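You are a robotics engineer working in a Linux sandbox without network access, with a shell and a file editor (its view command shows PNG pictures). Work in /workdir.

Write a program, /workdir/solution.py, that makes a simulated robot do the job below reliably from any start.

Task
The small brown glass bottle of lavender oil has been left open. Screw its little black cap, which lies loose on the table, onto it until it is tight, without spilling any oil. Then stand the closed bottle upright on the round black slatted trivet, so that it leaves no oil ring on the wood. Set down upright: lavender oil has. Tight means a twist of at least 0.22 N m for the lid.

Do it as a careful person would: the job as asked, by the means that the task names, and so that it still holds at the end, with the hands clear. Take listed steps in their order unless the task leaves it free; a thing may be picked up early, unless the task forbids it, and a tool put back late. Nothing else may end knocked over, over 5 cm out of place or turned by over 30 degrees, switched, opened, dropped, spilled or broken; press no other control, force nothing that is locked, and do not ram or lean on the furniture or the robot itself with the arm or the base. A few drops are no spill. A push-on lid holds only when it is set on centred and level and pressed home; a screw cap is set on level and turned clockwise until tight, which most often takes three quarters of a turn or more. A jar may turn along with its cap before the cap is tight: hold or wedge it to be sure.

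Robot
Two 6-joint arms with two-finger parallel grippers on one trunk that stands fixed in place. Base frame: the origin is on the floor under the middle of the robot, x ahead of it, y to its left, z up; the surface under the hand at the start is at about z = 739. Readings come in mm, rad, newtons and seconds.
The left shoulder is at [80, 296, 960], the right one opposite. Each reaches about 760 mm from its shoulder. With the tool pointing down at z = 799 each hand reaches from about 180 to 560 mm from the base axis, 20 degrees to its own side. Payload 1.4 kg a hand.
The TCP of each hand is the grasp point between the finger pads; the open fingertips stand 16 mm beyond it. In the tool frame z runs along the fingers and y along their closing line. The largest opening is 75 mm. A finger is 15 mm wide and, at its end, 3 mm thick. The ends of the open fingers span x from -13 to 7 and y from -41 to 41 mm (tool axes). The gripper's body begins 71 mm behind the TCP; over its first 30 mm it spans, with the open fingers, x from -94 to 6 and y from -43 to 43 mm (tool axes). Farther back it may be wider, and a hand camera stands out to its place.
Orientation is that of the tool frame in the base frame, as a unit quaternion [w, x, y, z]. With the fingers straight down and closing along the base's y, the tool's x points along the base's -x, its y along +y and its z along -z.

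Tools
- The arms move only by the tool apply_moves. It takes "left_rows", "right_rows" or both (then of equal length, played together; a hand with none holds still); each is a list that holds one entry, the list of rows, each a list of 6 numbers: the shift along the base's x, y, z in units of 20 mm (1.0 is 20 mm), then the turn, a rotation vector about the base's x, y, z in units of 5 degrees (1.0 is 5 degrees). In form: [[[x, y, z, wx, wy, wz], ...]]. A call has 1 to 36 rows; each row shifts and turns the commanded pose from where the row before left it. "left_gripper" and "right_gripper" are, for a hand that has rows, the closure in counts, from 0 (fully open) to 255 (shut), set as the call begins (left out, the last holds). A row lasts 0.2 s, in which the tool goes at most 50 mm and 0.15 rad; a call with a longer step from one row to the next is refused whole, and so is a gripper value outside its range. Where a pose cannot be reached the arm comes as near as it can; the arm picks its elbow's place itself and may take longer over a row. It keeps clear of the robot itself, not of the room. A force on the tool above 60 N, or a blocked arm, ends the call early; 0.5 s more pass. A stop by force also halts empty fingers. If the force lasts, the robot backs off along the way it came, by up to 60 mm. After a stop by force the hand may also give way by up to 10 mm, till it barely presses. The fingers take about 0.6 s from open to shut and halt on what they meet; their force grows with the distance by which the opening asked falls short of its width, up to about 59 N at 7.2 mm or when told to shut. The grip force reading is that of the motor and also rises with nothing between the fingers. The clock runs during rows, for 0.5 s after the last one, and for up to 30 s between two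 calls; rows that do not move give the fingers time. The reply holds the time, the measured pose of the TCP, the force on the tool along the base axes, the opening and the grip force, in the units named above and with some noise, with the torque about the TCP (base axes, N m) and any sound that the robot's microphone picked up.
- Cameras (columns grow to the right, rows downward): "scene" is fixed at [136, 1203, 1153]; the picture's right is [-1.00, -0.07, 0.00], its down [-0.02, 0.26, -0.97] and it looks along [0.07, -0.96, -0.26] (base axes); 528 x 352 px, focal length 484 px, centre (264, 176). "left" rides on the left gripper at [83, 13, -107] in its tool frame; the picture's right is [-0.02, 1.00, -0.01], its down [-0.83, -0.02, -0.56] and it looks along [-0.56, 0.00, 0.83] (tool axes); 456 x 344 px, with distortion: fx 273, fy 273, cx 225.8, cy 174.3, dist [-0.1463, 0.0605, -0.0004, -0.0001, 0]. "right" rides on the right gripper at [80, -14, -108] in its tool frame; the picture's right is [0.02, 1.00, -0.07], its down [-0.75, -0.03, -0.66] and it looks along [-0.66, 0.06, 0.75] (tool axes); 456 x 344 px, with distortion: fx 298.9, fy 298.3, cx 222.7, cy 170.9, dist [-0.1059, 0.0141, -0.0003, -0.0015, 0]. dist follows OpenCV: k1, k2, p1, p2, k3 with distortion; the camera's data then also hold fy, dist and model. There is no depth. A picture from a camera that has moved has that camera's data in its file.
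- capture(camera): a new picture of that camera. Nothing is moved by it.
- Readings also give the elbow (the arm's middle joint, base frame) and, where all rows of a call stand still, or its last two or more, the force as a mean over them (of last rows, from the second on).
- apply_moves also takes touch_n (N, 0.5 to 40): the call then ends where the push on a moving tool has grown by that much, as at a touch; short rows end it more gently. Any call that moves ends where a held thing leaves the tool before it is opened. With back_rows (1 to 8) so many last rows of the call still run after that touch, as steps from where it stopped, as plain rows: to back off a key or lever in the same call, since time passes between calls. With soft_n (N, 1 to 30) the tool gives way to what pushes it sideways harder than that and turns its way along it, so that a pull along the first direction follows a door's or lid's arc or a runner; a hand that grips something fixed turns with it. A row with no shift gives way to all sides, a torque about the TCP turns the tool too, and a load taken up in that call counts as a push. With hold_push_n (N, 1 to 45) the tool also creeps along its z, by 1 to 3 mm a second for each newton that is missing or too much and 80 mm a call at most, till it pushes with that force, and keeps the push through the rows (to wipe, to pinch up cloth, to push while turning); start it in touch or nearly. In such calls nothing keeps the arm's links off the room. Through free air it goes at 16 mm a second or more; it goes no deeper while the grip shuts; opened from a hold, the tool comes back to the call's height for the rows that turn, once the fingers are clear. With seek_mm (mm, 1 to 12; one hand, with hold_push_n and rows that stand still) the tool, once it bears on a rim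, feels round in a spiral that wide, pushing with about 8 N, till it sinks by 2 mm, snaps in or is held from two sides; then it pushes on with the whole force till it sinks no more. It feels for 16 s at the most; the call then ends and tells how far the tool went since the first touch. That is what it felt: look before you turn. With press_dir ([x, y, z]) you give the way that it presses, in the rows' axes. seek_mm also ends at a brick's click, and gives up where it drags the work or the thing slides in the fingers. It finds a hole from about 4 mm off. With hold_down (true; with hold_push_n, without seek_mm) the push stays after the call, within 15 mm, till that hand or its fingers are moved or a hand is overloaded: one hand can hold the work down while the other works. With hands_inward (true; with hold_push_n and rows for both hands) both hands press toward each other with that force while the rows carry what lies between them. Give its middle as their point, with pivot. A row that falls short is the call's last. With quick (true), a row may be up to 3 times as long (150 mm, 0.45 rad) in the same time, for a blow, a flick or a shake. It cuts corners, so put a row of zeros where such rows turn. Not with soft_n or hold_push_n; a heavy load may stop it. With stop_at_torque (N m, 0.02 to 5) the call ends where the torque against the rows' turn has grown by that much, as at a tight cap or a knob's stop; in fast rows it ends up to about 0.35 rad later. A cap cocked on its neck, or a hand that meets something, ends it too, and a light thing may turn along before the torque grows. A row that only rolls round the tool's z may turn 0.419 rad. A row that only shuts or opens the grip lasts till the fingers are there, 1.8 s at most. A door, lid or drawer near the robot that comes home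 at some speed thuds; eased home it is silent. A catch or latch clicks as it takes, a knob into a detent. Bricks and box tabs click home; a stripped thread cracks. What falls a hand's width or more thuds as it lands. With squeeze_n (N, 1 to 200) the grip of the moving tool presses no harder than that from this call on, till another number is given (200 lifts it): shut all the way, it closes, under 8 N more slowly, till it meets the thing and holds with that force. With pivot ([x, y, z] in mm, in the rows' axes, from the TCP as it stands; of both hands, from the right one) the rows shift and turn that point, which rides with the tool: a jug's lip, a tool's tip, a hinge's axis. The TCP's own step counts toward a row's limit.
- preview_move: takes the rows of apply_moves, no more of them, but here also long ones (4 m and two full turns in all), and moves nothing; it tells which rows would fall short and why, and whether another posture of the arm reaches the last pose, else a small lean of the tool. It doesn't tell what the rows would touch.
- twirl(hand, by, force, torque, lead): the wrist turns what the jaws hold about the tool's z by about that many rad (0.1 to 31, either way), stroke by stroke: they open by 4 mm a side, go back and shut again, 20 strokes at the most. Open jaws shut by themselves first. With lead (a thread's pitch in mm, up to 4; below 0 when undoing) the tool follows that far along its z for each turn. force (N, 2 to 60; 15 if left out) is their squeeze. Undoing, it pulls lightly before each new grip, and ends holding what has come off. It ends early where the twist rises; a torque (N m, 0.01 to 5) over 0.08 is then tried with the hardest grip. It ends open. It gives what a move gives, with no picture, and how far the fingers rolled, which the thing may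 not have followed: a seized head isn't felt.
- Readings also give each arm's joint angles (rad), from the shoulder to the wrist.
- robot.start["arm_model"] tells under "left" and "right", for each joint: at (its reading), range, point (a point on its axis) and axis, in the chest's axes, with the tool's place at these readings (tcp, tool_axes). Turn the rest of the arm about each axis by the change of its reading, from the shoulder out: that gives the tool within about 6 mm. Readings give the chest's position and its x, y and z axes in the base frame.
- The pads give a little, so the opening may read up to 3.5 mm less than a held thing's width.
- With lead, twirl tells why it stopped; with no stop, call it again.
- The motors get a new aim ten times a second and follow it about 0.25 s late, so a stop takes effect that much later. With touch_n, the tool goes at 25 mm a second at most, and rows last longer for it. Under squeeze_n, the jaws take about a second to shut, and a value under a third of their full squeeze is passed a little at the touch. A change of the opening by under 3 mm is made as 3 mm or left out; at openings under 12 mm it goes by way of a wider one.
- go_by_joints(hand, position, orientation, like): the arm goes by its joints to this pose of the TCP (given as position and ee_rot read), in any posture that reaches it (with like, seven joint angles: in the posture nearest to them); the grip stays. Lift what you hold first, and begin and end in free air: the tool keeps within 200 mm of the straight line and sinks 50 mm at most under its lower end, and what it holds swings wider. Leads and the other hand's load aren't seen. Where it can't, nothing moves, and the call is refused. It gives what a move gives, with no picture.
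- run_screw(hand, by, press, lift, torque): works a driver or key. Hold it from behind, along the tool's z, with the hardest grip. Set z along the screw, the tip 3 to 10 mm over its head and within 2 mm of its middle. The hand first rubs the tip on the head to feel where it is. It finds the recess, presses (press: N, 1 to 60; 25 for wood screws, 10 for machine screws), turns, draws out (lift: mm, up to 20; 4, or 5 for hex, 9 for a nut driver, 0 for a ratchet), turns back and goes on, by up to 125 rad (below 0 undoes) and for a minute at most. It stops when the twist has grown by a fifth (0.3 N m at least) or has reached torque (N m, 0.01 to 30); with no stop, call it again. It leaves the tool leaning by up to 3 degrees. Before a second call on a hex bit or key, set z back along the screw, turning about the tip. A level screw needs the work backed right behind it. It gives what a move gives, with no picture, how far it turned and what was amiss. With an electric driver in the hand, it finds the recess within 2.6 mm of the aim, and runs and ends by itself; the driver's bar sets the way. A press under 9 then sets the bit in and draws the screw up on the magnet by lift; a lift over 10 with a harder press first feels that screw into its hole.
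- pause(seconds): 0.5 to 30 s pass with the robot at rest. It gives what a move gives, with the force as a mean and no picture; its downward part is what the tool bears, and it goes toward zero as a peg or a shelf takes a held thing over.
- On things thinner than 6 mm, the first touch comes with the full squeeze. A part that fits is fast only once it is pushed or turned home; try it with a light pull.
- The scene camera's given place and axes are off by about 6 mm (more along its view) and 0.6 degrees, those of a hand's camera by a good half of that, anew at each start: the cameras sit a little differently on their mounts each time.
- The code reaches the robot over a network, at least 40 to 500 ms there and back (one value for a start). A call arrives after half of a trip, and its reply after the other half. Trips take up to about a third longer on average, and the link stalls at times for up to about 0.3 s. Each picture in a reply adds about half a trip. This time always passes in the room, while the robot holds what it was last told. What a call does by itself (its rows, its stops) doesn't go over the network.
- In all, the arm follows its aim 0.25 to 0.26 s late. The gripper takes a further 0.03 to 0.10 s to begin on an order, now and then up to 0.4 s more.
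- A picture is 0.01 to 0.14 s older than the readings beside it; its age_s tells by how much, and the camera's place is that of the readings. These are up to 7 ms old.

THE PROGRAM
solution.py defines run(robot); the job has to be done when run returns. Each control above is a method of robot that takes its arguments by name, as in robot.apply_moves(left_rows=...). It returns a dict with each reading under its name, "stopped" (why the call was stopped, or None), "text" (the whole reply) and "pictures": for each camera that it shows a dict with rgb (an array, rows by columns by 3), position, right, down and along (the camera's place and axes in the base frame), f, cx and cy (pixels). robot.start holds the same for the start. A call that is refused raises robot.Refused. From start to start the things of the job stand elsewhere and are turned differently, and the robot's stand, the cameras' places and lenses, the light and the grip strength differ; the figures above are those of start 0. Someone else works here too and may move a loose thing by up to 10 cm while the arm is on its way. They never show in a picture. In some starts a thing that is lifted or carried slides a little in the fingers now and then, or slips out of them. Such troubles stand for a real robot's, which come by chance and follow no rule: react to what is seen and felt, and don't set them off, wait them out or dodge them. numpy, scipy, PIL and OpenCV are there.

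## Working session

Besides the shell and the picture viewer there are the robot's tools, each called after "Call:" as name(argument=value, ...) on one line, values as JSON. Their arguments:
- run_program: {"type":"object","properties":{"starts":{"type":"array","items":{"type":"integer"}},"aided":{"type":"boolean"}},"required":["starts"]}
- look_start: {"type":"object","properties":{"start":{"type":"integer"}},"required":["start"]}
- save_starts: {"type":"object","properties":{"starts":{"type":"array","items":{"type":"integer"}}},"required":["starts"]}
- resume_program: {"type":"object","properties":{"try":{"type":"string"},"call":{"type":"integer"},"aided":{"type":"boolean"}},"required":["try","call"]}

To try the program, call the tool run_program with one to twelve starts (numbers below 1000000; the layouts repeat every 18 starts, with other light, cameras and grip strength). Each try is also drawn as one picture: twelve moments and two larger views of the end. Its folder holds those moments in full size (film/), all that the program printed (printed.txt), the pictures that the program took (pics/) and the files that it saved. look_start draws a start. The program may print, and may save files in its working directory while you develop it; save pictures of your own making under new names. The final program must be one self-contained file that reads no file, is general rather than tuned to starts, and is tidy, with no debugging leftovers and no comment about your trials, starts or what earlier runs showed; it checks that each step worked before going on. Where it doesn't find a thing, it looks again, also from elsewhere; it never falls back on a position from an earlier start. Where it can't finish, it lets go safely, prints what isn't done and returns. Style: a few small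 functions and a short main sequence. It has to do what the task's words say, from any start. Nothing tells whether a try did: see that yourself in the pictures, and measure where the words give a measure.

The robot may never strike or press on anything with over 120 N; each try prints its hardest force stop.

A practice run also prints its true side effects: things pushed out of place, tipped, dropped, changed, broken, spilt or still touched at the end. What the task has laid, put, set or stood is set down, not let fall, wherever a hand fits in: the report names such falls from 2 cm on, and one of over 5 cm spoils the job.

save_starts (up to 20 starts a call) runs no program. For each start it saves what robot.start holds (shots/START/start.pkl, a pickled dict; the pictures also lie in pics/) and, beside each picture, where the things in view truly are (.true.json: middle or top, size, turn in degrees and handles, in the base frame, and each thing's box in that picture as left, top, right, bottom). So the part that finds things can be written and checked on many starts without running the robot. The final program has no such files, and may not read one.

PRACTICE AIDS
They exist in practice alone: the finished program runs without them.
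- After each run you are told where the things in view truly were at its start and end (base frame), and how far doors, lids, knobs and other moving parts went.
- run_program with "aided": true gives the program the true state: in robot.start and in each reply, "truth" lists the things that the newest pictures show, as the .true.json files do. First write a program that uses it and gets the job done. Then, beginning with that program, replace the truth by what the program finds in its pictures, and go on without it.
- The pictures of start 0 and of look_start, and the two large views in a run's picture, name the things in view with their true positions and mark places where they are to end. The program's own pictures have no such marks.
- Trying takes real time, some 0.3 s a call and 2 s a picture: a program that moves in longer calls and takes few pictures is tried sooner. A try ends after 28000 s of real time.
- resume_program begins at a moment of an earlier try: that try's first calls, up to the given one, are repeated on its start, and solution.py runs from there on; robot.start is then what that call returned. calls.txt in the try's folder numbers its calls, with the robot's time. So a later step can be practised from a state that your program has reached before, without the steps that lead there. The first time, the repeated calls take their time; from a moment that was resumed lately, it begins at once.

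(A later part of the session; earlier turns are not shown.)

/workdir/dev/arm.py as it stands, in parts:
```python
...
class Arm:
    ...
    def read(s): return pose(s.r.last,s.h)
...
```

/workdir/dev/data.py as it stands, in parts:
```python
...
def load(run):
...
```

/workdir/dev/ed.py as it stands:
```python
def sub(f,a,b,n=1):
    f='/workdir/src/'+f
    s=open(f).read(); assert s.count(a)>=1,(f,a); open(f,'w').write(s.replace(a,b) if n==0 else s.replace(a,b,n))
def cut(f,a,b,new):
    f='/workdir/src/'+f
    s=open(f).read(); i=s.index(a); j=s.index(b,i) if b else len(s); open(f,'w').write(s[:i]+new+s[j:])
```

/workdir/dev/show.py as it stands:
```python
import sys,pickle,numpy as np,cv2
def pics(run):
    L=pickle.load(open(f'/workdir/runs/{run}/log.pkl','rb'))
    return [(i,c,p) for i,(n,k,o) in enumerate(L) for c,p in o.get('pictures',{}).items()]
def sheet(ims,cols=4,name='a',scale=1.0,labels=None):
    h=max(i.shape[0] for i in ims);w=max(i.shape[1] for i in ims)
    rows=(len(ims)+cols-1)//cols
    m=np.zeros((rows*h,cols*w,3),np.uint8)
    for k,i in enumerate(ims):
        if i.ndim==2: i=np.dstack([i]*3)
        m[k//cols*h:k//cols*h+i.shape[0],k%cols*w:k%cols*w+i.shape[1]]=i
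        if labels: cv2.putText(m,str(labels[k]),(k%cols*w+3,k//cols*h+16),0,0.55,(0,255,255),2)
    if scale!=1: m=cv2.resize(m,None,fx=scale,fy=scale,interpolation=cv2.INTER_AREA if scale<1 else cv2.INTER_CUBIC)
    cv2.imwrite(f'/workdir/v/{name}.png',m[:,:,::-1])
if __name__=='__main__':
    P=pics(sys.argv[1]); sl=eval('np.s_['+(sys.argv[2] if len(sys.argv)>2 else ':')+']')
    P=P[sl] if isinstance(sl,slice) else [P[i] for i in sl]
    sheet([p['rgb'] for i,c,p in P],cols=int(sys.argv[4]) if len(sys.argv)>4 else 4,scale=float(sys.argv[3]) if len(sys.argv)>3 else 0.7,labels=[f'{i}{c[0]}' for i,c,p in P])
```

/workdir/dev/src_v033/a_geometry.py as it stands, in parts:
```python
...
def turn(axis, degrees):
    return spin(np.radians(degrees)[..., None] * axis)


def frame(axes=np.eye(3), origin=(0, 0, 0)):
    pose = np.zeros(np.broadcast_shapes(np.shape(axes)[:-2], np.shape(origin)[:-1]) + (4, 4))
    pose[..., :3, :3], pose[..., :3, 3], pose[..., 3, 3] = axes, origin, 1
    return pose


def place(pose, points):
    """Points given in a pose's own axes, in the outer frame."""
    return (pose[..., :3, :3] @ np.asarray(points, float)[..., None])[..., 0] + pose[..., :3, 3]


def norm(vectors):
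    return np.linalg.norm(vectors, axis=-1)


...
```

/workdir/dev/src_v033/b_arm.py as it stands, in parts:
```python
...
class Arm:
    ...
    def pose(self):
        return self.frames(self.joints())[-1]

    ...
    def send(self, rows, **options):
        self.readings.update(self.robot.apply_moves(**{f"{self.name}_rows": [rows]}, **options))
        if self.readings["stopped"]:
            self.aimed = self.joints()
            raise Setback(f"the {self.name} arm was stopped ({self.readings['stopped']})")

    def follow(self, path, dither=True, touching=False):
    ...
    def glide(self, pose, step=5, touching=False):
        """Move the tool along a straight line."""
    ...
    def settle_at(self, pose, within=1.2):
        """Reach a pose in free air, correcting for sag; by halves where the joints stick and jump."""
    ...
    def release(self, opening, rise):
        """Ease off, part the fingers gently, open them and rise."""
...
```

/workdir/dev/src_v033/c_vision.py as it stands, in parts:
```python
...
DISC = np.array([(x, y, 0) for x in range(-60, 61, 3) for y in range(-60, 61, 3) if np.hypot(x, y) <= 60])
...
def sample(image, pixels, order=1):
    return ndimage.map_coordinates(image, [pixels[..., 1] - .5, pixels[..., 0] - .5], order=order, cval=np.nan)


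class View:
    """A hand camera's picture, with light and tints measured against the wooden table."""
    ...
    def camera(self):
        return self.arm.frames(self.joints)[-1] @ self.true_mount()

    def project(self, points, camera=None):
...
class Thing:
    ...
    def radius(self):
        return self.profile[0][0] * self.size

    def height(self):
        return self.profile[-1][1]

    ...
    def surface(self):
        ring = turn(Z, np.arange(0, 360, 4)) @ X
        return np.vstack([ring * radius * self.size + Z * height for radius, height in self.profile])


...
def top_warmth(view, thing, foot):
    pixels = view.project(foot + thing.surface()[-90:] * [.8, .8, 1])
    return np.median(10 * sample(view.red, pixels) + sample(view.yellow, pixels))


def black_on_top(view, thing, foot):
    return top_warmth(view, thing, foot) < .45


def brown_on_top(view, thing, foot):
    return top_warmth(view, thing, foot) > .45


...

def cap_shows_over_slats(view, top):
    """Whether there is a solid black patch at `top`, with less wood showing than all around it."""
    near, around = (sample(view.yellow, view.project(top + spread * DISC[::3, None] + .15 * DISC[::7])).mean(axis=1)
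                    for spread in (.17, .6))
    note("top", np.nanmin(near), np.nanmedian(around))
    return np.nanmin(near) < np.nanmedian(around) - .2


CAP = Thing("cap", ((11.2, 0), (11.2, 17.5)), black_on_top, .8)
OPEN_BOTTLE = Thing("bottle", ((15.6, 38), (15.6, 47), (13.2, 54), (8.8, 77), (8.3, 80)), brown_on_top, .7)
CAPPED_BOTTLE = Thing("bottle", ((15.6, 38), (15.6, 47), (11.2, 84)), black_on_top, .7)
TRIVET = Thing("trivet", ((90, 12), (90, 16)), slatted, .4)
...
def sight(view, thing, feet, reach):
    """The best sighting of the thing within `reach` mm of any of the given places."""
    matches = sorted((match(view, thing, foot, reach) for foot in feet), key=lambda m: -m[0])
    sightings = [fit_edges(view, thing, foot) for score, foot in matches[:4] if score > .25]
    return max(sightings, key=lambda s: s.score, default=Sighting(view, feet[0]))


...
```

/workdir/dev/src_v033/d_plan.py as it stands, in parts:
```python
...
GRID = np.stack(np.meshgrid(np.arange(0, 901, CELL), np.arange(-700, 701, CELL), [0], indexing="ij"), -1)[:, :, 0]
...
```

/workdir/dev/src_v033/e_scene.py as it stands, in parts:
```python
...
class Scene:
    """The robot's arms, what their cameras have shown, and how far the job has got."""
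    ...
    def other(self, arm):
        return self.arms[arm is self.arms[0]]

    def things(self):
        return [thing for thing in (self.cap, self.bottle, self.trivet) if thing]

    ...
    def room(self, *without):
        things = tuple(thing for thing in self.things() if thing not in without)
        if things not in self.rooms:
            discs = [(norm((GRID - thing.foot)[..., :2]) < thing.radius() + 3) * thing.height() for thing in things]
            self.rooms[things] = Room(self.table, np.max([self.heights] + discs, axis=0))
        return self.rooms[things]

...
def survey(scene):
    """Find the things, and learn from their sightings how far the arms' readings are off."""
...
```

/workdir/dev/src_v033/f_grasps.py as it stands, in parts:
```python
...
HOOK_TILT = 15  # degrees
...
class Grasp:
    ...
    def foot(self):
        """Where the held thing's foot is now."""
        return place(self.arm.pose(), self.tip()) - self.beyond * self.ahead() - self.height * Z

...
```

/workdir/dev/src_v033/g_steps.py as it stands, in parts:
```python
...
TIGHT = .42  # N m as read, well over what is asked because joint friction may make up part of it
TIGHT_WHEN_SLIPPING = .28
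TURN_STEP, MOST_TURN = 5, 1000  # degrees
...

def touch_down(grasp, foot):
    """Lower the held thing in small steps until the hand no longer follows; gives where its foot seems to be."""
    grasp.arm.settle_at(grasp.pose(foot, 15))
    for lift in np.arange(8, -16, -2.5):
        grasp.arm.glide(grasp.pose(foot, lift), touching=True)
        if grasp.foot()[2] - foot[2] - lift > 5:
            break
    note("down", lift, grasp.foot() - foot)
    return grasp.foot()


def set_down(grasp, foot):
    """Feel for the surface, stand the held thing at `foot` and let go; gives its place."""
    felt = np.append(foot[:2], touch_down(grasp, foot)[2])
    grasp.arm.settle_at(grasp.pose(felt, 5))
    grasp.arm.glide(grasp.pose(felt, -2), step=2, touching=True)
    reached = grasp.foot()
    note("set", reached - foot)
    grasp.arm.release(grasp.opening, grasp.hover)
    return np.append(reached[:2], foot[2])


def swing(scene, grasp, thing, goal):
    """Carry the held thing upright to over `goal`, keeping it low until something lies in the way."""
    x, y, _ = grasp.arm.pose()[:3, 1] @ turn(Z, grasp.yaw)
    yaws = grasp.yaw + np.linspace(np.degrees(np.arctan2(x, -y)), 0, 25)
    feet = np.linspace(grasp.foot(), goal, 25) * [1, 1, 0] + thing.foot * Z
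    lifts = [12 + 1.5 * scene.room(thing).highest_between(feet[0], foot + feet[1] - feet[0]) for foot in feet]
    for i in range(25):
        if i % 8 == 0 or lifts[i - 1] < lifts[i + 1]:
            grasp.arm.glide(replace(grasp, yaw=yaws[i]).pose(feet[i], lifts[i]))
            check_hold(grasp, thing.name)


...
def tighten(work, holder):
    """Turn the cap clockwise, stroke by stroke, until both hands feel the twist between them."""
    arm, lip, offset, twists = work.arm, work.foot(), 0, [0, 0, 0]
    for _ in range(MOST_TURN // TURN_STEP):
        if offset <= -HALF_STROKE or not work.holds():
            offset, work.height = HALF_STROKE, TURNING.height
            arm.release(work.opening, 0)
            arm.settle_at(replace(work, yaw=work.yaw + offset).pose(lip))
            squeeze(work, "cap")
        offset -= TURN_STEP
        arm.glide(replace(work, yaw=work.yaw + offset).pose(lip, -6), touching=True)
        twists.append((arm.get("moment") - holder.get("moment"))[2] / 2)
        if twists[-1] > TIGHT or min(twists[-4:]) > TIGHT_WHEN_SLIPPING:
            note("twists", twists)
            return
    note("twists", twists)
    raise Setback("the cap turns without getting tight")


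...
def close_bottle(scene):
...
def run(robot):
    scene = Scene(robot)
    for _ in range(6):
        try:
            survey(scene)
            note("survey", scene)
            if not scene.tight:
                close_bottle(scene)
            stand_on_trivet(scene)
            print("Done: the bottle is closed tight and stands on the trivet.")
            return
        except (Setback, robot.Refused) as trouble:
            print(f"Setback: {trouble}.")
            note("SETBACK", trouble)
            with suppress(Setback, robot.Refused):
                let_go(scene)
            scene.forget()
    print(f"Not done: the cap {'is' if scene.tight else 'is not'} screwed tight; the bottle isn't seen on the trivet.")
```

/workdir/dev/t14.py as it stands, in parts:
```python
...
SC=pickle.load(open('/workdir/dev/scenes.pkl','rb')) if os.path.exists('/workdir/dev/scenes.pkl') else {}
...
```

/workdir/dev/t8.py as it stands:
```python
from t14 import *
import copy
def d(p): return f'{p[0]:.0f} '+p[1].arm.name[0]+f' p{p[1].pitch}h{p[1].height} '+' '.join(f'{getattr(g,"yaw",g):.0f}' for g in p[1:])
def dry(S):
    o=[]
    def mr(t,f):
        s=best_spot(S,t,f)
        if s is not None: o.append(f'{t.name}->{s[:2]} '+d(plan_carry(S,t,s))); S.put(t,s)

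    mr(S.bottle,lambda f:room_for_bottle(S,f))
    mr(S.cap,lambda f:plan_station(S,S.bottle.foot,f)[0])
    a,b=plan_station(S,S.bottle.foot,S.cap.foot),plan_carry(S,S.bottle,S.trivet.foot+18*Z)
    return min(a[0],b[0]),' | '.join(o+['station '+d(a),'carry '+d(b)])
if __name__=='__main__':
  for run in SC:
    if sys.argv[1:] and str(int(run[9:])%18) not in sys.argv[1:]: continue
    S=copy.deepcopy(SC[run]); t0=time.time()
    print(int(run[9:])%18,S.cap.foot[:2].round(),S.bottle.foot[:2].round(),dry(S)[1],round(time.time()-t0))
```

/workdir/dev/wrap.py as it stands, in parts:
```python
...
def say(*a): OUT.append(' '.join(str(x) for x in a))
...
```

View /workdir/v/a.png

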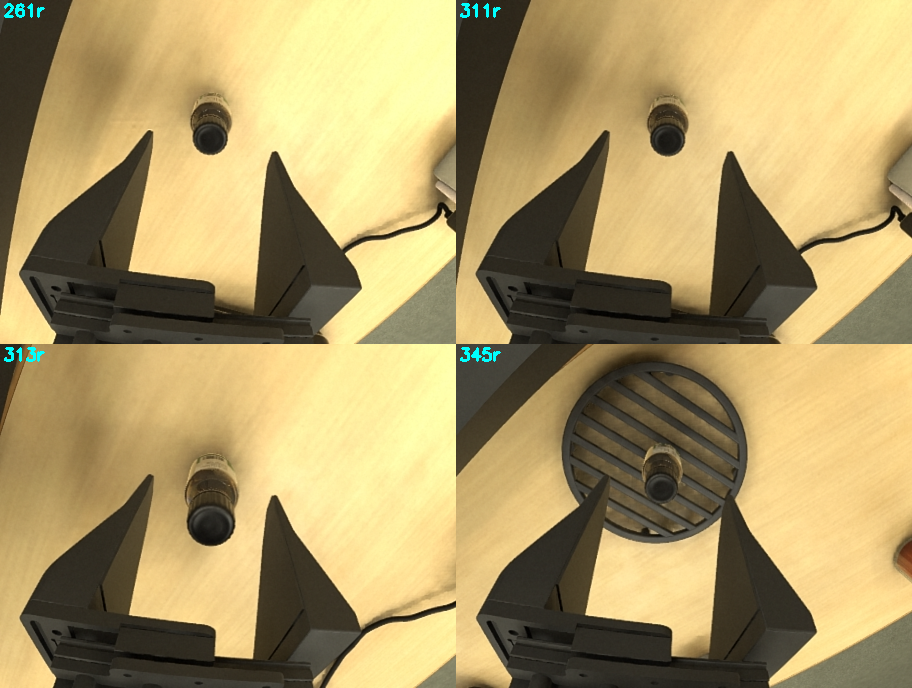

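```bash
cd /workdir/dev; nproc; cat > rp.py <<'E'
"""replay logged runs through given source; collect (view, thing, foot) of edge fits near the finally known places"""
import sys,glob,pickle,numpy as np,types
def module(src):
    m=types.ModuleType('sol'); sys.modules['sol']=m; m.note=lambda *a:None
    exec(''.join(open(f).read() for f in sorted(glob.glob(src+'/*.py'))),m.__dict__); return m
class Fake:
    class Refused(Exception): pass
    def __init__(s,run): s.log=pickle.load(open(f'/workdir/runs/{run}/log.pkl','rb')); s.start=s.log[0][2]; s.i=0
    def __getattr__(s,n):
        def f(**k):
            s.i+=1; assert s.log[s.i][0]==n,(s.i,n); return s.log[s.i][2]
        return f
def collect(a):
    run,src=a
    m=module(src); R=Fake(run); out=[]
    V=m.View.__init__
    def init(s,arm,p): V(s,arm,p); s.pic=p; s.call=R.i
    m.View.__init__=init
    def rec(tag,v,t):
        out.append(dict(run=run,tag=tag,call=v.call,pic=v.pic,cam=v.camera(),kind=t.name if t.name!='bottle' else ('open' if t.height()==80 else 'capped'),foot=t.foot.copy(),opening=float(v.opening),seen=any(s.view is v for s in t.sightings)))
    def note(tag,*a):
        if tag=='survey':
            for t in a[0].things():
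                for v in a[0].views: rec(tag,v,t)
        if tag=='recheck': rec(tag,a[3].view,a[2])
    m.note=note
    try: m.run(R)
    except AssertionError as e: print(run,'diverged',e)
    pickle.dump(out,open(f'/workdir/runs/{run}/obs.pkl','wb'))
if __name__=='__main__':
    from multiprocessing import Pool
    runs=[r.split('/')[-1] for r in sorted(glob.glob('/workdir/runs/'+sys.argv[1]))]
    with Pool(3) as p: p.map(collect,[(r,sys.argv[2]) for r in runs],1)
E
time OMP_NUM_THREADS=1 python rp.py '033*' src_v033; time OMP_NUM_THREADS=1 python rp.py '031*' src_v031
```

```text
2
Done: the bottle is closed tight and stands on the trivet.
Done: the bottle is closed tight and stands on the trivet.
Done: the bottle is closed tight and stands on the trivet.
Still running in the background as job /tmp/bash_jobs.1000/b0284da521ec (pid 7056).
real	5m35.852s
user	10m12.799s
sys	0m14.413s
```

```bash
cd /workdir/dev; cat /tmp/bash_jobs.1000/b0284da521ec/stdout | sort | uniq -c; cat > ob.py <<'E'
from rp import *
m=module('/workdir/src'); globals().update({k:v for k,v in m.__dict__.items() if not k.startswith('__')})
np.set_printoptions(precision=2,suppress=True,linewidth=180)
KIND=dict(cap=CAP,open=OPEN_BOTTLE,capped=CAPPED_BOTTLE,trivet=TRIVET)
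class A0:
    foot=np.eye(4)
    def joints(s): return np.zeros(6)
    def get(s,k): return 75
def obs(pat):
    for f in sorted(glob.glob(f'/workdir/runs/{pat}/obs.pkl')):
        vs={}
        for o in pickle.load(open(f,'rb')):
            k=id(o['pic'])
            if k not in vs: vs[k]=View(A0(),o['pic'])
            v=vs[k]; v.camera=lambda c=o['cam']:c
            yield o,v,KIND[o['kind']]
E
cat > t17.py <<'E'
from ob import *
from collections import defaultdict
D=defaultdict(list)
for o,v,t in obs('03[13]*'):
    if o['kind']=='trivet': continue
    t=replace(t,looks_right=lambda *a:True); s=sight(v,t,[o['foot']],6)
    if s.score>.65:
        w=[]
        for r in (.8,.5):
            px=v.project(s.foot+t.surface()[-90:]*[r,r,1]); w+=[np.median(10*sample(v.red,px)+sample(v.yellow,px))]
        D[o['run'],o['kind']].append(w)
    elif o['tag']=='recheck': print('low',o['run'],o['call'],o['kind'],s.score)
for run in sorted({k[0] for k in D}):
    print(run[9:].ljust(5),*[f"{k} {np.percentile(D[run,k],[50,0 if k=='open' else 100],axis=0).T.ravel()}" for k in ('cap','capped','open') if D[run,k]])
E
python t17.py
```

```text
      1 031_start136 diverged (57, 'apply_moves')
      1 031_start138 diverged (65, 'apply_moves')
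      1 031_start143 diverged (69, 'apply_moves')
      1 031_start145 diverged (61, 'apply_moves')
      1 031_start146 diverged (77, 'apply_moves')
      1 031_start147 diverged (68, 'apply_moves')
      1 031_start148 diverged (63, 'apply_moves')
      1 031_start151 diverged (63, 'apply_moves')
      1 2
      3 Done: the bottle is closed tight and stands on the trivet.
low 031_start143 63 open 0.5277777777777778
low 033_start2015 56 open 0.6388888888888888
136   cap [-0.35  0.02 -1.09 -0.87] open [1.47 0.64 1.82 1.36]
138   cap [-0.52  0.09 -1.37 -0.94] open [1.   0.73 1.72 0.96]
143   cap [-0.44  0.32 -1.35 -0.47] open [1.34 1.1  1.72 1.42]
145   cap [-0.16  0.41 -0.7  -0.59] open [1.52 0.71 1.91 1.61]
146   cap [  nan   nan -1.17 -1.03] open [1.03 0.56 1.72 1.3 ]
147   cap [  nan   nan -0.97 -0.65] open [nan nan nan nan]
148   cap [-0.44  0.08 -0.84 -0.38] open [1.59 0.85 2.3  1.72]
151   cap [nan nan nan nan] open [1.41 0.92 1.94 1.31]
1998  cap [-0.21  0.1  -0.83 -0.61] capped [-0.67 -0.64 -0.74 -0.69] open [1.73 1.05 2.22 1.65]
1999  cap [  nan   nan -0.88 -0.31] capped [-1.2  -0.97 -1.36 -1.23] open [1.07 0.65 1.74 1.41]
2000  cap [-0.45 -0.04 -0.9  -0.76] capped [-0.83 -0.74 -0.77 -0.61] open [1.24 0.89 1.7  1.36]
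2001  cap [-0.55  0.06 -1.17 -1.01] capped [-1.08 -0.97 -1.07 -0.93] open [ nan  nan 1.92 1.42]
2002  cap [-0.46  0.67 -0.82  0.35] capped [  nan   nan -0.5   0.32] open [1.65 0.59 2.16 1.36]
2003  cap [-0.42 -0.16 -1.19 -1.08] capped [-0.96 -0.76 -1.1  -0.98] open [nan nan nan nan]
2004  cap [-0.43  0.1  -0.98 -0.69] capped [-0.77 -0.68 -0.88 -0.84] open [1.48 0.98 2.26 1.96]
2005  cap [nan nan nan nan] capped [-0.89 -0.79 -1.   -0.91] open [1.57 1.01 2.06 1.49]
2015  cap [  nan   nan -1.08 -0.33] capped [-0.77 -0.18 -1.07 -0.95] open [1.14 0.72 1.47 1.24]
```

```bash
cd /workdir; grep -h -m1 ' survey ' runs/033*/notes.txt | sed -E 's/ +/ /g'; ls runs/033_start2015; head -c 1500 runs/033_start2015/calls.txt; grep -h -m1 ' survey ' runs/0{28,31}*/notes.txt | sed -E 's/ +/ /g; s/ e\[[^]]*\]//g'
```

```text
48 survey cap[ 219.5 -110.5 734. ] n10 bottle[381.8 47.7 734. ] n13 trivet[303.4 317.1 734. ] n10
49 survey cap[200.5 -82.7 733.9] n5 bottle[ 448.9 -174.2 733.9] n6 trivet[308.1 228.6 733.9] n10
48 survey cap[ 214.5 -105.9 741.3] n10 bottle[ 336.3 -103.6 741.3] n8 trivet[247.1 133.5 741.3] n11
52 survey cap[248.4 -64.5 732.1] n16 bottle[390.2 -44.5 732.1] n12 trivet[298.1 235.1 732.1] n10
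48 survey cap[ 218.1 -159.1 741. ] n10 bottle[ 273.1 -171.7 741. ] n13 trivet[268.9 110. 741. ] n11
44 survey cap[ 249.9 -116.9 743.8] n13 bottle[ 301. -109.2 743.8] n11 trivet[244.4 264.7 743.8] n8
51 survey cap[ 213. -140.3 742.5] n13 bottle[ 418.9 -174.4 742.5] n10 trivet[258.8 77.1 742.5] n10
51 survey cap[ 263.5 -118.8 740.6] n13 bottle[ 343.5 -201.7 740.6] n12 trivet[312.7 43.5 740.6] n16
49 survey cap[687.7 22.3 744.5] n11 bottle[590.3 79.1 744.5] n9 trivet[ 577. -343.6 744.5] n5
calls.txt
film
film.png
log.pkl
notes.txt
obs.pkl
pics
printed.txt
solution.py
1 6.7 s apply_moves
2 7.7 s apply_moves
3 10.8 s apply_moves
4 11.8 s apply_moves
5 17.8 s apply_moves
6 17.9 s capture
7 21.4 s apply_moves
8 21.6 s capture
9 29.7 s apply_moves
10 30.7 s apply_moves
11 30.8 s capture
12 35.0 s apply_moves
13 40.6 s apply_moves
14 40.7 s capture
15 48.7 s apply_moves
16 50.7 s apply_moves
17 50.8 s capture
18 58.8 s apply_moves
19 58.9 s capture
20 62.9 s apply_moves
21 74.2 s apply_moves
22 74.2 s capture
23 77.7 s apply_moves
24 77.8 s capture
25 85.9 s apply_moves
26 88.1 s apply_moves
27 88.2 s capture
28 92.0 s apply_moves
29 92.1 s capture
30 95.1 s apply_moves
31 95.2 s capture
32 103.2 s apply_moves
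33 105.4 s apply_moves
34 105.5 s capture
35 110.9 s apply_moves
36 115.7 s apply_moves
37 115.8 s capture
38 119.3 s apply_moves
39 119.3 s capture
40 127.4 s apply_moves
41 129.6 s apply_moves
42 129.7 s capture
43 133.7 s apply_moves
44 133.8 s capture
45 137.1 s apply_moves
46 137.2 s capture
47 141.8 s apply_moves
48 141.9 s capture
49 148.2 s apply_moves
50 179.4 s apply_moves
51 184.0 s apply_moves
52 186.1 s apply_moves
53 188.1 s apply_moves
54 190.1 s apply_moves
55 192.2 s apply_moves
56 192.3 s capture
57 196.6 s apply_moves
58 198.6 s apply_moves
59 200.8 s apply_moves
60 202.8 s apply_moves
61 204.7 s apply_moves
62 204.8 s capture
63 207.8 s apply_moves
64 209.9 s apply_moves
65 212.1 s apply_moves
66 213.3 s apply_moves
67 215.8 s apply_moves
68 220.4 s apply_moves
69 225.0 s apply_moves
70 229.6 s apply_moves
71 231.7 s a44 survey cap[ 220. -110.6 736. ] n9 bottle[381.8 47.8 736. ] n14 trivet[303.7 316.4 736. ] n6
41 survey cap[ 251.5 -116.4 744.1] n9 bottle[ 302.7 -108.9 744.1] n10 trivet[244.7 266.1 744.1] n4
43 survey cap[ 214.5 -140.1 742.7] n12 bottle[ 420. -174.6 742.7] n10 trivet[261.2 77. 742.7] n12
44 survey cap[ 230.2 -137.4 747.6] n10 bottle[ 270.9 -191. 747.6] n11 trivet[268.7 154.8 747.6] n8
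46 survey cap[ 217.3 -100.7 734.7] n11 bottle[ 462. -101.8 734.7] n7 trivet[272.2 129.1 734.7] n11
41 survey cap[ 246.3 -104.8 740.1] n9 bottle[384.4 69. 740.1] n14 trivet[225.3 366.9 740.1] n3
43 survey cap[270.5 -22.1 740.6] n10 bottle[489.5 -92.2 740.6] n8 trivet[432. 213.7 740.6] n5
38 survey bottle[ 254.7 -176.7 739.4] n1 trivet[298.5 211.6 739.4] n9
45 survey cap[ 259.4 -122.4 736.4] n14 bottle[ 399.7 -173.4 736.4] n8 trivet[286.7 158.5 736.4] n8
44 survey cap[610. 79.2 745.3] n1 bottle[589.4 80.3 745.3] n11 trivet[ 576.5 -342.4 745.3] n3
43 survey cap[235. -84.6 738.9] n12 bottle[ 294.6 -141.9 738.9] n11 trivet[194.8 172.3 738.9] n5
50 survey cap[ 217.7 -101.1 735. ] n12 bottle[ 462.5 -102.2 735. ] n7 trivet[272.6 128.9 735. ] n13
50 survey cap[688.6 23.4 745.5] n12 bottle[591.3 80.1 745.5] n11 trivet[ 580.4 -343.6 745.5] n6
47 survey cap[200.2 -82.6 733.5] n7 bottle[ 448.8 -174.4 733.5] n8 trivet[308.4 229. 733.5] n10
50 survey cap[ 215.2 -106.5 741. ] n10 bottle[ 336.7 -104. 741. ] n7 trivet[248. 133.4 741. ] n9
49 survey cap[247.7 -65.3 731.2] n13 bottle[389.9 -44.9 731.2] n11 trivet[298.2 234.9 731.2] n10
51 survey cap[ 218.7 -158.5 743. ] n12 bottle[ 273.7 -170.9 743. ] n12 trivet[270. 110.5 743. ] n11
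50 survey cap[ 263.9 -118.8 740.9] n13 bottle[ 343.6 -201.6 740.9] n10 trivet[312.9 44.1 740.9] n14
```

```bash
cd /workdir; ls shots | tr '\n' ' '; ls shots/1 shots/1/pics; python - <<'E'
import json,glob,numpy as np
L={}
for d in glob.glob('shots/*'):
    s=int(d.split('/')[1])
    for f in glob.glob(d+'/**/*.true.json',recursive=True):
        j=json.load(open(f)); j=j if isinstance(j,list) else j.get('things',[])
        for t in j:
            if 'centre' in t: L.setdefault(s%18,{})[t['name']]=t
import pickle
for r in glob.glob('runs/02[0-8]*/log.pkl')+glob.glob('runs/031*/log.pkl'):
    s=int(r.split('start')[1].split('/')[0])%18
    if all(k in L[s] for k in ('lid','lavender oil bottle','trivet','double hot plate plug')): continue
    for n,k,o in pickle.load(open(r,'rb'))[:40]:
        j=o.get('truth') or []; j=j if isinstance(j,list) else j.get('things',[])
        for t in j:
            if 'centre' in t: L[s].setdefault(t['name'],t)
pickle.dump(L,open('dev/layouts.pkl','wb'))
for s in sorted(L):
    T=L[s]; p=T.get('double hot plate plug')
    if not p: print(s,'no plug'); continue
    a=np.radians(p['yaw']); R=np.array([[np.cos(a),np.sin(a)],[-np.sin(a),np.cos(a)]])
    f=lambda q:(R@(np.array(q[:2])-p['centre'][:2])).round().astype(int)
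    print(s,'yaw',p['yaw'],'robot',f([0,0]),*[f"{n[:3]} {f(T[n]['centre'])}" for n in ('lid','lavender oil bottle','trivet','jam jar') if n in T],T.get('lid',{}).get('size'),T['lavender oil bottle'].get('size'),T.get('lid',{}).get('tilt'))
E
```

```text
0 1 10 1017 11 12 13 14 15 16 17 18 19 2 20 21 22 23 3 35 36 37 4 5 500003 53 6 7 71 8 89 9 shots/1:
pics
start.pkl

shots/1/pics:
000_left.json
000_left.png
000_left.true.json
000_right.json
000_right.png
000_right.true.json
000_scene.json
000_scene.png
000_scene.true.json
0 yaw 5.0 robot [-551    9] lid [-339 -116] lav [-165   28] tri [-221  301] jam [ -5 364] [24.0, 24.0, 18.0] [32.0, 32.0, 80.0] 0
1 yaw -3.0 robot [-553  -26] lid [-351  -93] lav [ -98 -169] tri [-261  222] [24.0, 24.0, 18.0] [32.0, 32.0, 80.0] 0
2 yaw -2.0 robot [-576  -21] lid [-354 -117] lav [-234 -110] tri [-330  123] [24.0, 24.0, 18.0] [32.0, 32.0, 80.0] 0
3 yaw 7.0 robot [-593   -5] lid [-352 -102] lav [-210  -99] tri [-266  188] jam [-19 437] [24.0, 24.0, 18.0] [32.0, 32.0, 80.0] 0
4 yaw -4.0 robot [-579   43] lid [-353 -103] lav [-297 -112] tri [-319  168] jam [-28 385] [24.0, 24.0, 18.0] [32.0, 32.0, 80.0] 0
5 yaw 4.0 robot [-595   24] lid [-354 -109] lav [-303 -105] tri [-334  271] jam [-34 342] [24.0, 24.0, 18.0] [32.0, 32.0, 80.0] 0
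6 yaw 0.0 robot [-559   26] lid [-343 -115] lav [-138 -149] tri [-297  102] [24.0, 24.0, 18.0] [32.0, 32.0, 80.0] 0
7 yaw 0.0 robot [-614    5] lid [-350 -112] lav [-270 -194] tri [-302   50] [24.0, 24.0, 18.0] [32.0, 32.0, 80.0] 0
8 yaw -6.0 robot [-580    8] lid [-338 -102] lav [-293 -151] tri [-331  191] [24.0, 24.0, 18.0] [32.0, 32.0, 80.0] 0
9 yaw 3.0 robot [-554  -32] lid [-343  -99] lav [-114 -138] tri [-286  265] jam [-37 375] [24.0, 24.0, 18.0] [32.0, 32.0, 80.0] 0
10 yaw 6.0 robot [-568   -3] lid [-347 -113] lav [-294 -176] tri [-359  145] [24.0, 24.0, 18.0] [32.0, 32.0, 80.0] 0
11 yaw 0.0 robot [-559   18] lid [-346 -104] lav [-290 -174] tri [-241  175] [24.0, 24.0, 18.0] [32.0, 32.0, 80.0] 0
12 yaw 0.0 robot [-570  -20] lid [-353 -117] lav [-109 -117] tri [-299  112] [24.0, 24.0, 18.0] [32.0, 32.0, 80.0] 0
13 yaw 3.0 robot [-586   -2] lid [-346 -123] lav [-199   41] tri [-339  347] jam [-42 435] [24.0, 24.0, 18.0] [32.0, 32.0, 80.0] 0
14 yaw 0.0 robot [-613  -71] lid [-342  -94] lav [-124 -165] tri [-181  140] [24.0, 24.0, 18.0] [32.0, 32.0, 80.0] 0
15 yaw 0.0 robot [-579    6] lid [-347 -105] lav [-333 -167] tri [-283  218] [24.0, 24.0, 18.0] [32.0, 32.0, 80.0] 0
16 yaw -7.0 robot [-616  -14] lid [-344 -104] lav [-200 -136] tri [-351  176] [24.0, 24.0, 18.0] [32.0, 32.0, 80.0] 0
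17 yaw 178.0 robot [333 -69] lid [-347 -115] lav [-249 -168] tri [-251  251] jam [-11 456] [24.0, 24.0, 18.0] [32.0, 32.0, 80.0] 0
```

```bash
cd /workdir/dev; python - <<'E'
from ed import *
sub('c_vision.py','[.8, .8, 1]','[.5, .5, 1]')
sub('c_vision.py','foot) < .45','foot) < .65')
sub('c_vision.py','foot) > .45','foot) > .65')
cut('g_steps.py','def touch_down(','def swing(','''def touch_down(grasp, foot):
    """Lower the held thing in small steps until the hand no longer follows; gives where its foot seems to be."""
    grasp.arm.settle_at(grasp.pose(foot, 15))
    heights = [np.inf, np.inf]
    for lift in np.arange(8, -16, -2.5):
        grasp.arm.glide(grasp.pose(foot, lift), touching=True)
        heights.append(grasp.foot()[2] - foot[2])
        if heights[-1] - lift > 5 and heights[-3] - heights[-1] < 2.5:
            break
    note("down", lift, grasp.foot() - foot)
    return grasp.foot()


def set_down(grasp, foot):
    """Feel for the surface, undo the sideways drift, stand the held thing at `foot` and let go; gives its place."""
    felt = np.append(foot[:2], touch_down(grasp, foot)[2])
    grasp.arm.settle_at(grasp.pose(felt, 5))
    for lift in (-2, -4, -6):
        grasp.arm.glide(grasp.pose(felt, lift), step=2, touching=True)
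        reached = grasp.foot()
        if reached[2] < felt[2] + 1.5:
            break
    note("set", lift, reached - foot)
    grasp.arm.release(grasp.opening, grasp.hover)
    return np.append(reached[:2], foot[2])


''')
E
cat > t18.py <<'E'
"""dry plans on made-up layouts: t18.py lo hi [far]"""
from t8 import *
LAY=pickle.load(open('layouts.pkl','rb'))
def make(seed,far=False):
    rng=np.random.default_rng(seed); U=rng.uniform
    runs=[r for r in SC if (int(r[9:])%18==17)==far]; run=runs[rng.integers(len(runs))]; S=copy.deepcopy(SC[run]); p=LAY[int(run[9:])%18]['double hot plate plug']
    old=frame(turn(Z,p['yaw']),p['centre'][:2]+[0])
    rob=frame(turn(Z,180+U(-7,7)),[U(300,365),U(-90,40),0]) if far else frame(turn(Z,U(-8,8)),[U(-620,-548),U(-70,45),0])
    new=np.linalg.inv(rob)
    src=place(old@rob,GRID); S.heights=ndimage.map_coordinates(S.heights,[src[...,0]/10,src[...,1]/10+70],order=0,mode='nearest')
    while 1:
        c=np.array([U(-356,-336),U(-125,-92),0]); b=np.array([U(-340,-90),U(-200,-90) if U()<.6 else U(-100,80),0]); t=np.array([U(-360,-170),U(30,350),0])
        if norm(c-b)>48 and norm(b-t)>150 and norm(c-t)>130: break
    for th,q in zip(S.things(),(c,b,t)): th.foot=place(new,q)+S.table*Z
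    return S
if __name__=='__main__':
  for seed in range(int(sys.argv[1]),int(sys.argv[2])):
    S=make(seed,len(sys.argv)>3); w=[t.foot[:2].round().astype(int) for t in S.things()]; t0=time.time(); m,txt=dry(S)
    print(seed,f'min {m:.0f}',*w,txt,round(time.time()-t0),flush=True)
E
export OMP_NUM_THREADS=1 OPENBLAS_NUM_THREADS=1; (python t18.py 0 50 > /tmp/d1.txt 2>&1 &) ; (python t18.py 50 80 > /tmp/d2.txt 2>&1; python t18.py 100 116 far > /tmp/d3.txt 2>&1 ) & sleep 570; cat /tmp/d1.txt /tmp/d2.txt | cut -c1-200 | head -8; cat /tmp/d?.txt | awk '{printf "%s ",$3}'
```

```text
0 min 11 [278  -9] [424  93] [411 386] bottle->[350.  30.] 17 l p75h34 50 37 | station 14 l p40h32 260 110 140 | carry 11 l p60h34 17 74 28
1 min 14 [ 239 -182] [ 450 -237] [282 198] bottle->[ 350. -120.] 17 r p75h34 299 322 | station 14 l p40h32 240 120 120 | carry 17 l p75h34 235 265 33
2 min 13 [219 -29] [274 -95] [311 287] bottle->[290.  30.] 17 r p75h34 284 295 | station 13 l p40h32 260 120 140 | carry 17 l p75h34 70 117 26
3 min 13 [216 -92] [350 -91] [212 174] bottle->[290. -30.] 17 l p75h34 227 225 | station 13 l p40h32 250 130 130 | carry 17 l p75h34 185 200 27
4 min 13 [206 -53] [410 -45] [294 378] bottle->[260.  90.] 15 r p90h34 106 133 | station 13 l p40h32 260 220 140 | carry 15 l p90h34 94 159 28
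5 min 13 [221 -95] [ 330 -187] [435 239] bottle->[320. -60.] 17 r p75h34 223 243 | station 13 l p40h32 250 120 130 | carry 17 l p75h34 36 81 36
6 min 12 [260 -66] [426 -80] [253  85] bottle->[ 230. -120.] 15 l p75h34 244 222 | station 12 r p40h32 100 200 210 | carry 17 l p75h34 212 232 25
7 min 13 [204 -96] [ 323 -132] [427 282] bottle->[290. -60.] 17 r p75h34 253 266 | station 13 l p40h32 250 150 130 | carry 15 l p90h34 63 117 33
11 14 13 13 13 13 12 13 9 13 13 13 -11 5 13 13 13 13 13 13 13 13 9 8 7 13 -1 -44 13 13 13 13 13 14 
```

```bash
cd /workdir/dev; python - <<'E'
from show import *
import glob
R=[r.split('/')[-1] for r in sorted(glob.glob('/workdir/runs/033*'))]
sheet([pics(r)[-1][2]['rgb'][:230,90:360] for r in R],cols=5,labels=[r[9:] for r in R])
E
```

```text
(no output)
```

View /workdir/v/a.png

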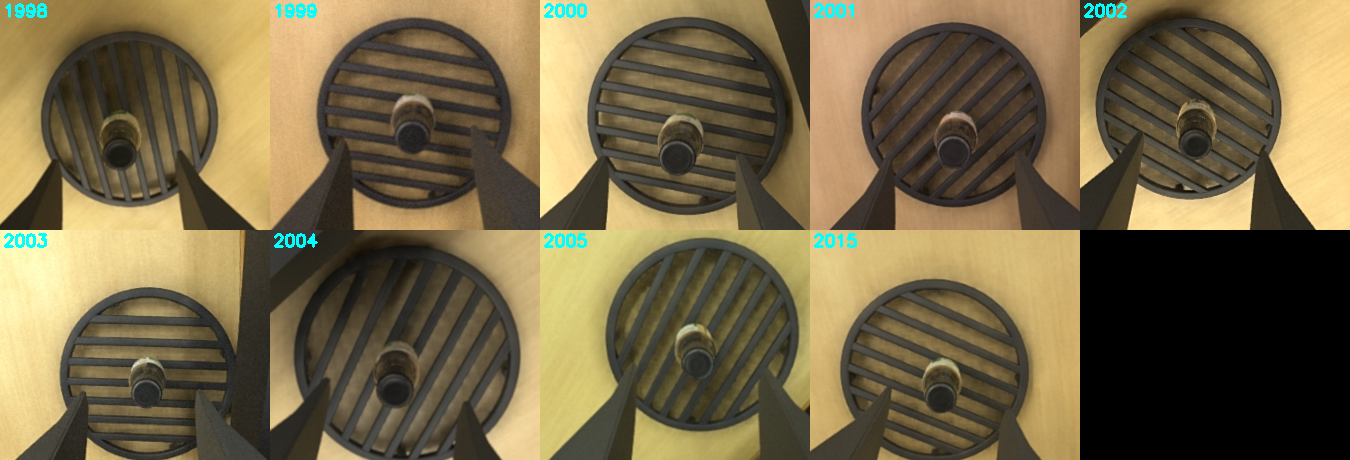

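```bash
sleep 575; cat /tmp/d?.txt | wc -l
```

```text
84
```

```bash
sleep 560; cat /tmp/d?.txt | wc -l; cat /tmp/d[12].txt | awk '$3<5' | cut -c1-230; echo; cat /tmp/d3.txt | cut -c1-230
```

```text
96
12 min -11 [ 250 -104] [ 316 -141] [380 332] bottle->[320. -60.] 17 l p75h34 10 16 | station 13 l p40h32 250 110 130 | carry -11 l p60h68 26 86 38
59 min -1 [ 260 -119] [391 -91] [305  64] station -1 l p52h27 250 110 140 | carry 17 r p75h34 282 306 45
60 min -44 [ 295 -113] [523  -4] [287 243] station -44 l p40h32 270 110 110 | carry 5 r p140h34 213 247 34
75 min -22 [244 -86] [457  92] [199 174] station -22 r p40h32 110 240 250 | carry -12 r p140h68 245 274 28

100 min 2 [656   5] [ 459 -119] [ 632 -444] cap->[ 590. -120.] 11 r p140h8 227 219 | station 11 l p40h32 250 80 120 | carry 2 r p120h68 214 176 30
101 min -12 [698 105] [471  96] [ 678 -278] bottle->[440.  90.] 17 l p75h34 254 251 | cap->[590. 180.] 7 l p135h8 173 177 | station 10 r p40h32 120 50 250 | carry -12 r p135h68 266 222 28
102 min 0 [697  44] [471  29] [ 665 -130] bottle->[470. -60.] 7 l p75h34 267 259 | cap->[560. -30.] 3 l p140h8 148 137 | station 2 l p40h32 250 90 110 | carry 0 r p135h68 240 226 24
103 min 10 [640 187] [579  35] [ 598 -122] bottle->[410. 150.] 10 l p120h34 153 157 | cap->[560. 180.] 11 l p140h8 169 167 | station 13 r p40h32 120 280 240 | carry 10 r p120h34 272 238 32
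104 min 5 [663  -5] [472  33] [ 511 -149] bottle->[410. -60.] 4 l p75h68 257 244 | cap->[500. -30.] 1 l p140h8 143 133 | station 5 l p40h32 250 100 130 | carry 6 r p90h34 264 249 28
105 min 10 [661  15] [435  57] [ 580 -304] bottle->[440. -90.] 17 r p75h34 124 109 | cap->[530. -90.] 7 l p140h8 125 110 | station 13 l p40h32 250 100 130 | carry 10 r p60h34 89 60 38
106 min 1 [630 162] [548 198] [ 683 -188] bottle->[410. 120.] 13 l p105h34 188 173 | cap->[590. 180.] 11 l p135h8 186 187 | station 13 r p40h32 120 50 240 | carry 1 r p140h68 270 230 37
107 min 10 [678 132] [568  79] [538 -95] bottle->[440.  90.] 10 l p120h34 156 151 | cap->[590. 180.] 12 l p135h8 175 177 | station 10 r p52h27 120 50 250 | carry 14 r p60h34 116 93 20
108 min 10 [661  57] [527 -41] [ 542 -263] bottle->[ 440. -150.] 17 r p75h34 99 92 | cap->[ 530. -120.] 11 l p140h8 148 128 | station 10 l p40h32 250 110 120 | carry 17 r p75h34 112 94 38
109 min 9 [698  -1] [557  35] [ 532 -406] bottle->[470. -60.] 4 l p120h34 152 139 | cap->[560. -90.] 3 r p140h8 215 213 | station 9 l p52h27 250 90 110 | carry 12 r p90h34 130 87 29
110 min 1 [697  96] [527 103] [ 622 -285] bottle->[440.  60.] 13 l p105h34 197 188 | cap->[590. 180.] 3 l p140h8 182 187 | station 8 r p52h27 120 50 250 | carry 1 r p120h68 263 222 30
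111 min 4 [662 171] [468  89] [665 -89] bottle->[440. 120.] 17 l p75h34 263 265 | cap->[560. 180.] 8 l p135h8 178 177 | station 9 r p52h27 110 270 250 | carry 4 r p140h34 268 239 30
112 min -39 [706 -39] [490  37] [ 561 -181] bottle->[440. -60.] 4 l p120h68 189 177 | station -39 l p52h27 260 80 130 | carry 12 r p75h34 312 293 26
113 min 13 [647 137] [508 228] [ 549 -151] bottle->[410. 120.] 12 l p105h34 211 193 | cap->[590. 180.] 11 l p140h8 174 177 | station 13 r p40h32 120 50 240 | carry 14 r p60h34 120 87 33
114 min -4 [660 164] [548 152] [672 -21] bottle->[ 440. -150.] 2 r p135h34 243 222 | cap->[470. -90.] 5 l p140h8 127 96 | station -4 l p52h27 10 120 110 | carry 3 r p140h34 222 225 38
115 min -40 [695 120] [524 180] [611 -77] bottle->[440.  90.] 13 l p105h34 195 181 | station -40 r p40h32 120 250 250 | carry 6 l p140h34 141 136 11
```

```bash
cd /workdir/dev; cat > t19.py <<'E'
from t18 import *
from show import sheet
ims=[]
for s in map(int,sys.argv[1:]):
    S=make(s,100<=s<200); im=cv2.applyColorMap(np.uint8(np.clip(S.room().heights,0,300)*.85),cv2.COLORMAP_JET)[:,:,::-1]
    im=cv2.resize(im[::-1,::-1],None,fx=3,fy=3,interpolation=0).copy()
    for t in S.things(): cv2.circle(im,(int((705-t.foot[1])*.3),int((905-t.foot[0])*.3)),int(t.radius()*.3),(255,255,255),1)
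    ims.append(im)
sheet(ims,3,labels=sys.argv[1:])
E
python t19.py 12 60 75 101 112 115
```

```text
(no output)
```

View /workdir/v/a.png

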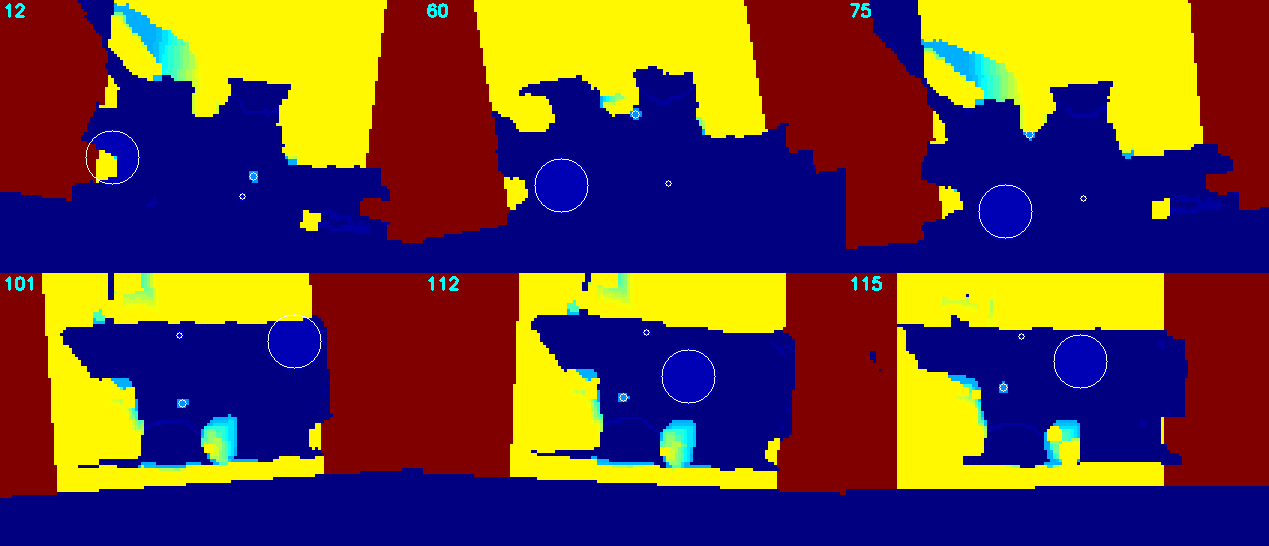

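```bash
cd /workdir/dev
python - <<'E'
s=open('rp.py').read()
s=s.replace("    m.note=note\n","""    m.note=note
    C=m.cap_shows_over_slats
    def c(v,top): rec('final',v,m.replace(m.CAPPED_BOTTLE,foot=top-84*m.Z)); return C(v,top)
    m.cap_shows_over_slats=c
""").replace('Pool(3)','Pool(2)')
open('rp.py','w').write(s)
E
time OMP_NUM_THREADS=1 python rp.py '033*' src_v033
```

```text
Done: the bottle is closed tight and stands on the trivet.
Done: the bottle is closed tight and stands on the trivet.
Done: the bottle is closed tight and stands on the trivet.
Done: the bottle is closed tight and stands on the trivet.
Setback: the right arm was stopped (stopped in row 18 (right hand): the held thing left the tool; the commanded pose is now the measured one).
Done: the bottle is closed tight and stands on the trivet.
real	6m7.043s
user	10m15.020s
sys	0m14.523s
```

```bash
cd /workdir/dev; cat > t20.py <<'E'
from ob import *
def s1(view,top):
    near, around = (sample(view.yellow, view.project(top + spread * DISC[::3, None] + .15 * DISC[::7])).mean(axis=1) for spread in (.17, .6))
    return np.nanmedian(around)-np.nanmin(near)
def s2(view,top):
    w=10*view.red+view.yellow
    near, around = (sample(w, view.project(top + spread * DISC[::3, None] + .12 * DISC[::7])).mean(axis=1) for spread in (.17, .6))
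    return np.nanmedian(around)-np.nanmin(near)
def s3(view,top):
    near, around = (np.percentile(sample(view.yellow, view.project(top + spread * DISC[::3, None] + .15 * DISC[::7])),85,axis=1) for spread in (.17, .6))
    return np.nanmedian(around)-np.nanmin(near)
def s4(view,top):
    w=view.yellow+view.light
    near, around = (np.percentile(sample(w, view.project(top + spread * DISC[::3, None] + .15 * DISC[::7])),85,axis=1) for spread in (.17, .6))
    return np.nanmedian(around)-np.nanmin(near)
for o,v,t in obs('033*'):
    if o['tag']!='final': continue
    top=o['foot']+84*Z; r=o['cam'][:3,0]*[1,1,0]; d=np.cross(r,Z)
    print(o['run'][9:],*[f'| {f(v,top):.2f} neg {max(f(v,top+a*r+b*d) for a,b in ((30,0),(-30,0),(30,-15),(-30,-15),(0,-45))):.2f}' for f in (s1,s2,s3,s4)])
E
python t20.py
```

```text
1998 | 0.23 neg 0.21 | 0.80 neg 0.45 | 0.42 neg 0.16 | 1.21 neg 0.45
1999 | 0.56 neg 0.15 | 1.54 neg 0.47 | 0.82 neg 0.34 | 1.58 neg 0.59
2000 | 0.50 neg 0.14 | 1.16 neg 0.45 | 0.75 neg 0.15 | 1.51 neg 0.39
2001 | 0.55 neg 0.19 | 1.21 neg 0.49 | 0.88 neg 0.17 | 1.31 neg 0.39
2002 | 0.36 neg 0.05 | 1.07 neg 0.20 | 0.55 neg 0.06 | 1.06 neg 0.18
2003 | 0.57 neg 0.07 | 1.61 neg 0.36 | 0.87 neg 0.10 | 1.65 neg 0.39
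2004 | 0.39 neg 0.06 | 0.95 neg 0.32 | 0.63 neg 0.07 | 1.27 neg 0.35
2005 | 0.47 neg 0.05 | 1.21 neg 0.25 | 0.77 neg 0.04 | 1.19 neg 0.21
2015 | 0.42 neg 0.09 | 1.35 neg 0.31 | 0.65 neg 0.13 | 1.47 neg 0.36
```

```bash
cd /workdir/dev; python - <<'E'
from ed import *
cut('c_vision.py','def cap_shows_over_slats','CAP = Thing','''def cap_shows_over_slats(view, top):
    """Whether there is a solid black patch at `top`, with less wood showing than all around it."""
    patches = [view.project(top + spread * DISC[::3, None] + .15 * DISC[::7]) for spread in (.17, .6)]
    near, around = np.percentile(sample(view.yellow + view.light, np.array(patches)), 85, axis=-1)
    note("top", np.nanmin(near), np.nanmedian(around))
    return np.nanmin(near) < np.nanmedian(around) - .7


''')
sub('b_arm.py','''        self.readings.update(self.robot.apply_moves(**{f"{self.name}_rows": [rows]}, **options))
''','''        try:
            self.readings.update(self.robot.apply_moves(**{f"{self.name}_rows": [rows]}, **options))
        except self.robot.Refused as refusal:
            self.readings["stopped"] = f"refused: {refusal}"
''')
sub('g_steps.py','except (Setback, robot.Refused) as','except Setback as')
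sub('g_steps.py','suppress(Setback, robot.Refused)','suppress(Setback)')
sub('g_steps.py','            if not scene.tight:\n','            if scene.cap or not scene.tight:\n')
sub('g_steps.py','        offset -= TURN_STEP\n','        offset -= TURN_STEP if twists[-1] < SNUG else TURN_STEP / 2\n')
sub('g_steps.py','TIGHT_WHEN_SLIPPING = .28','SNUG, TIGHT_WHEN_SLIPPING = .15, .28')
E
cat > e13.py <<'E'

# ---- provoke a cocked cap
def hook(work, mouth):
    tau = [6, 10, 14][int(abs(LOG.start['left_position'][0]) * 10) % 1]
    arm, tilted, ahead = work.arm, replace(work, pitch=work.pitch - HOOK_TILT), work.ahead()
    arm.settle_at(tilted.pose(mouth - 5 * ahead, 10))
    arm.glide(tilted.pose(mouth - 5 * ahead, -10), step=2, touching=True)
    arm.glide(tilted.pose(mouth + 6 * ahead, -10), step=1, touching=True)
    holder = SC.other(arm); off = 0
    for tau in (13, 10, 7, 4):
        g = replace(work, pitch=work.pitch - tau, yaw=work.yaw + off)
        arm.glide(g.pose(mouth + 4 * ahead, -17), step=2, touching=True)
        note(f"tau{tau}", None, arm, mouth)
        for d in (12, 4, -4, -12, -20, 0):
            arm.glide(replace(g, yaw=work.yaw + d).pose(mouth + 3 * ahead, -19), touching=True)
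            say('   ', d, round((arm.get("moment") - holder.get("moment"))[2] / 2, 2), g.foot() - mouth)
            if d == -20: note(f"turned", None, arm, mouth)
    arm.glide(work.pose(mouth + 6 * ahead, -12), step=2.4, touching=True)
    arm.glide(work.pose(mouth, -20), step=2, touching=True)
    note("sank", work.foot() - mouth); note("lev", None, arm, mouth)
    return work.foot()[2] < mouth[2] - 5.5
def _run(robot):
    global SC
    SC = Scene(robot); survey(SC); close_bottle(SC)
E
cd ..; bash dev/build.sh dev/wrap.py dev/e13.py
```

```text
(no output)
```

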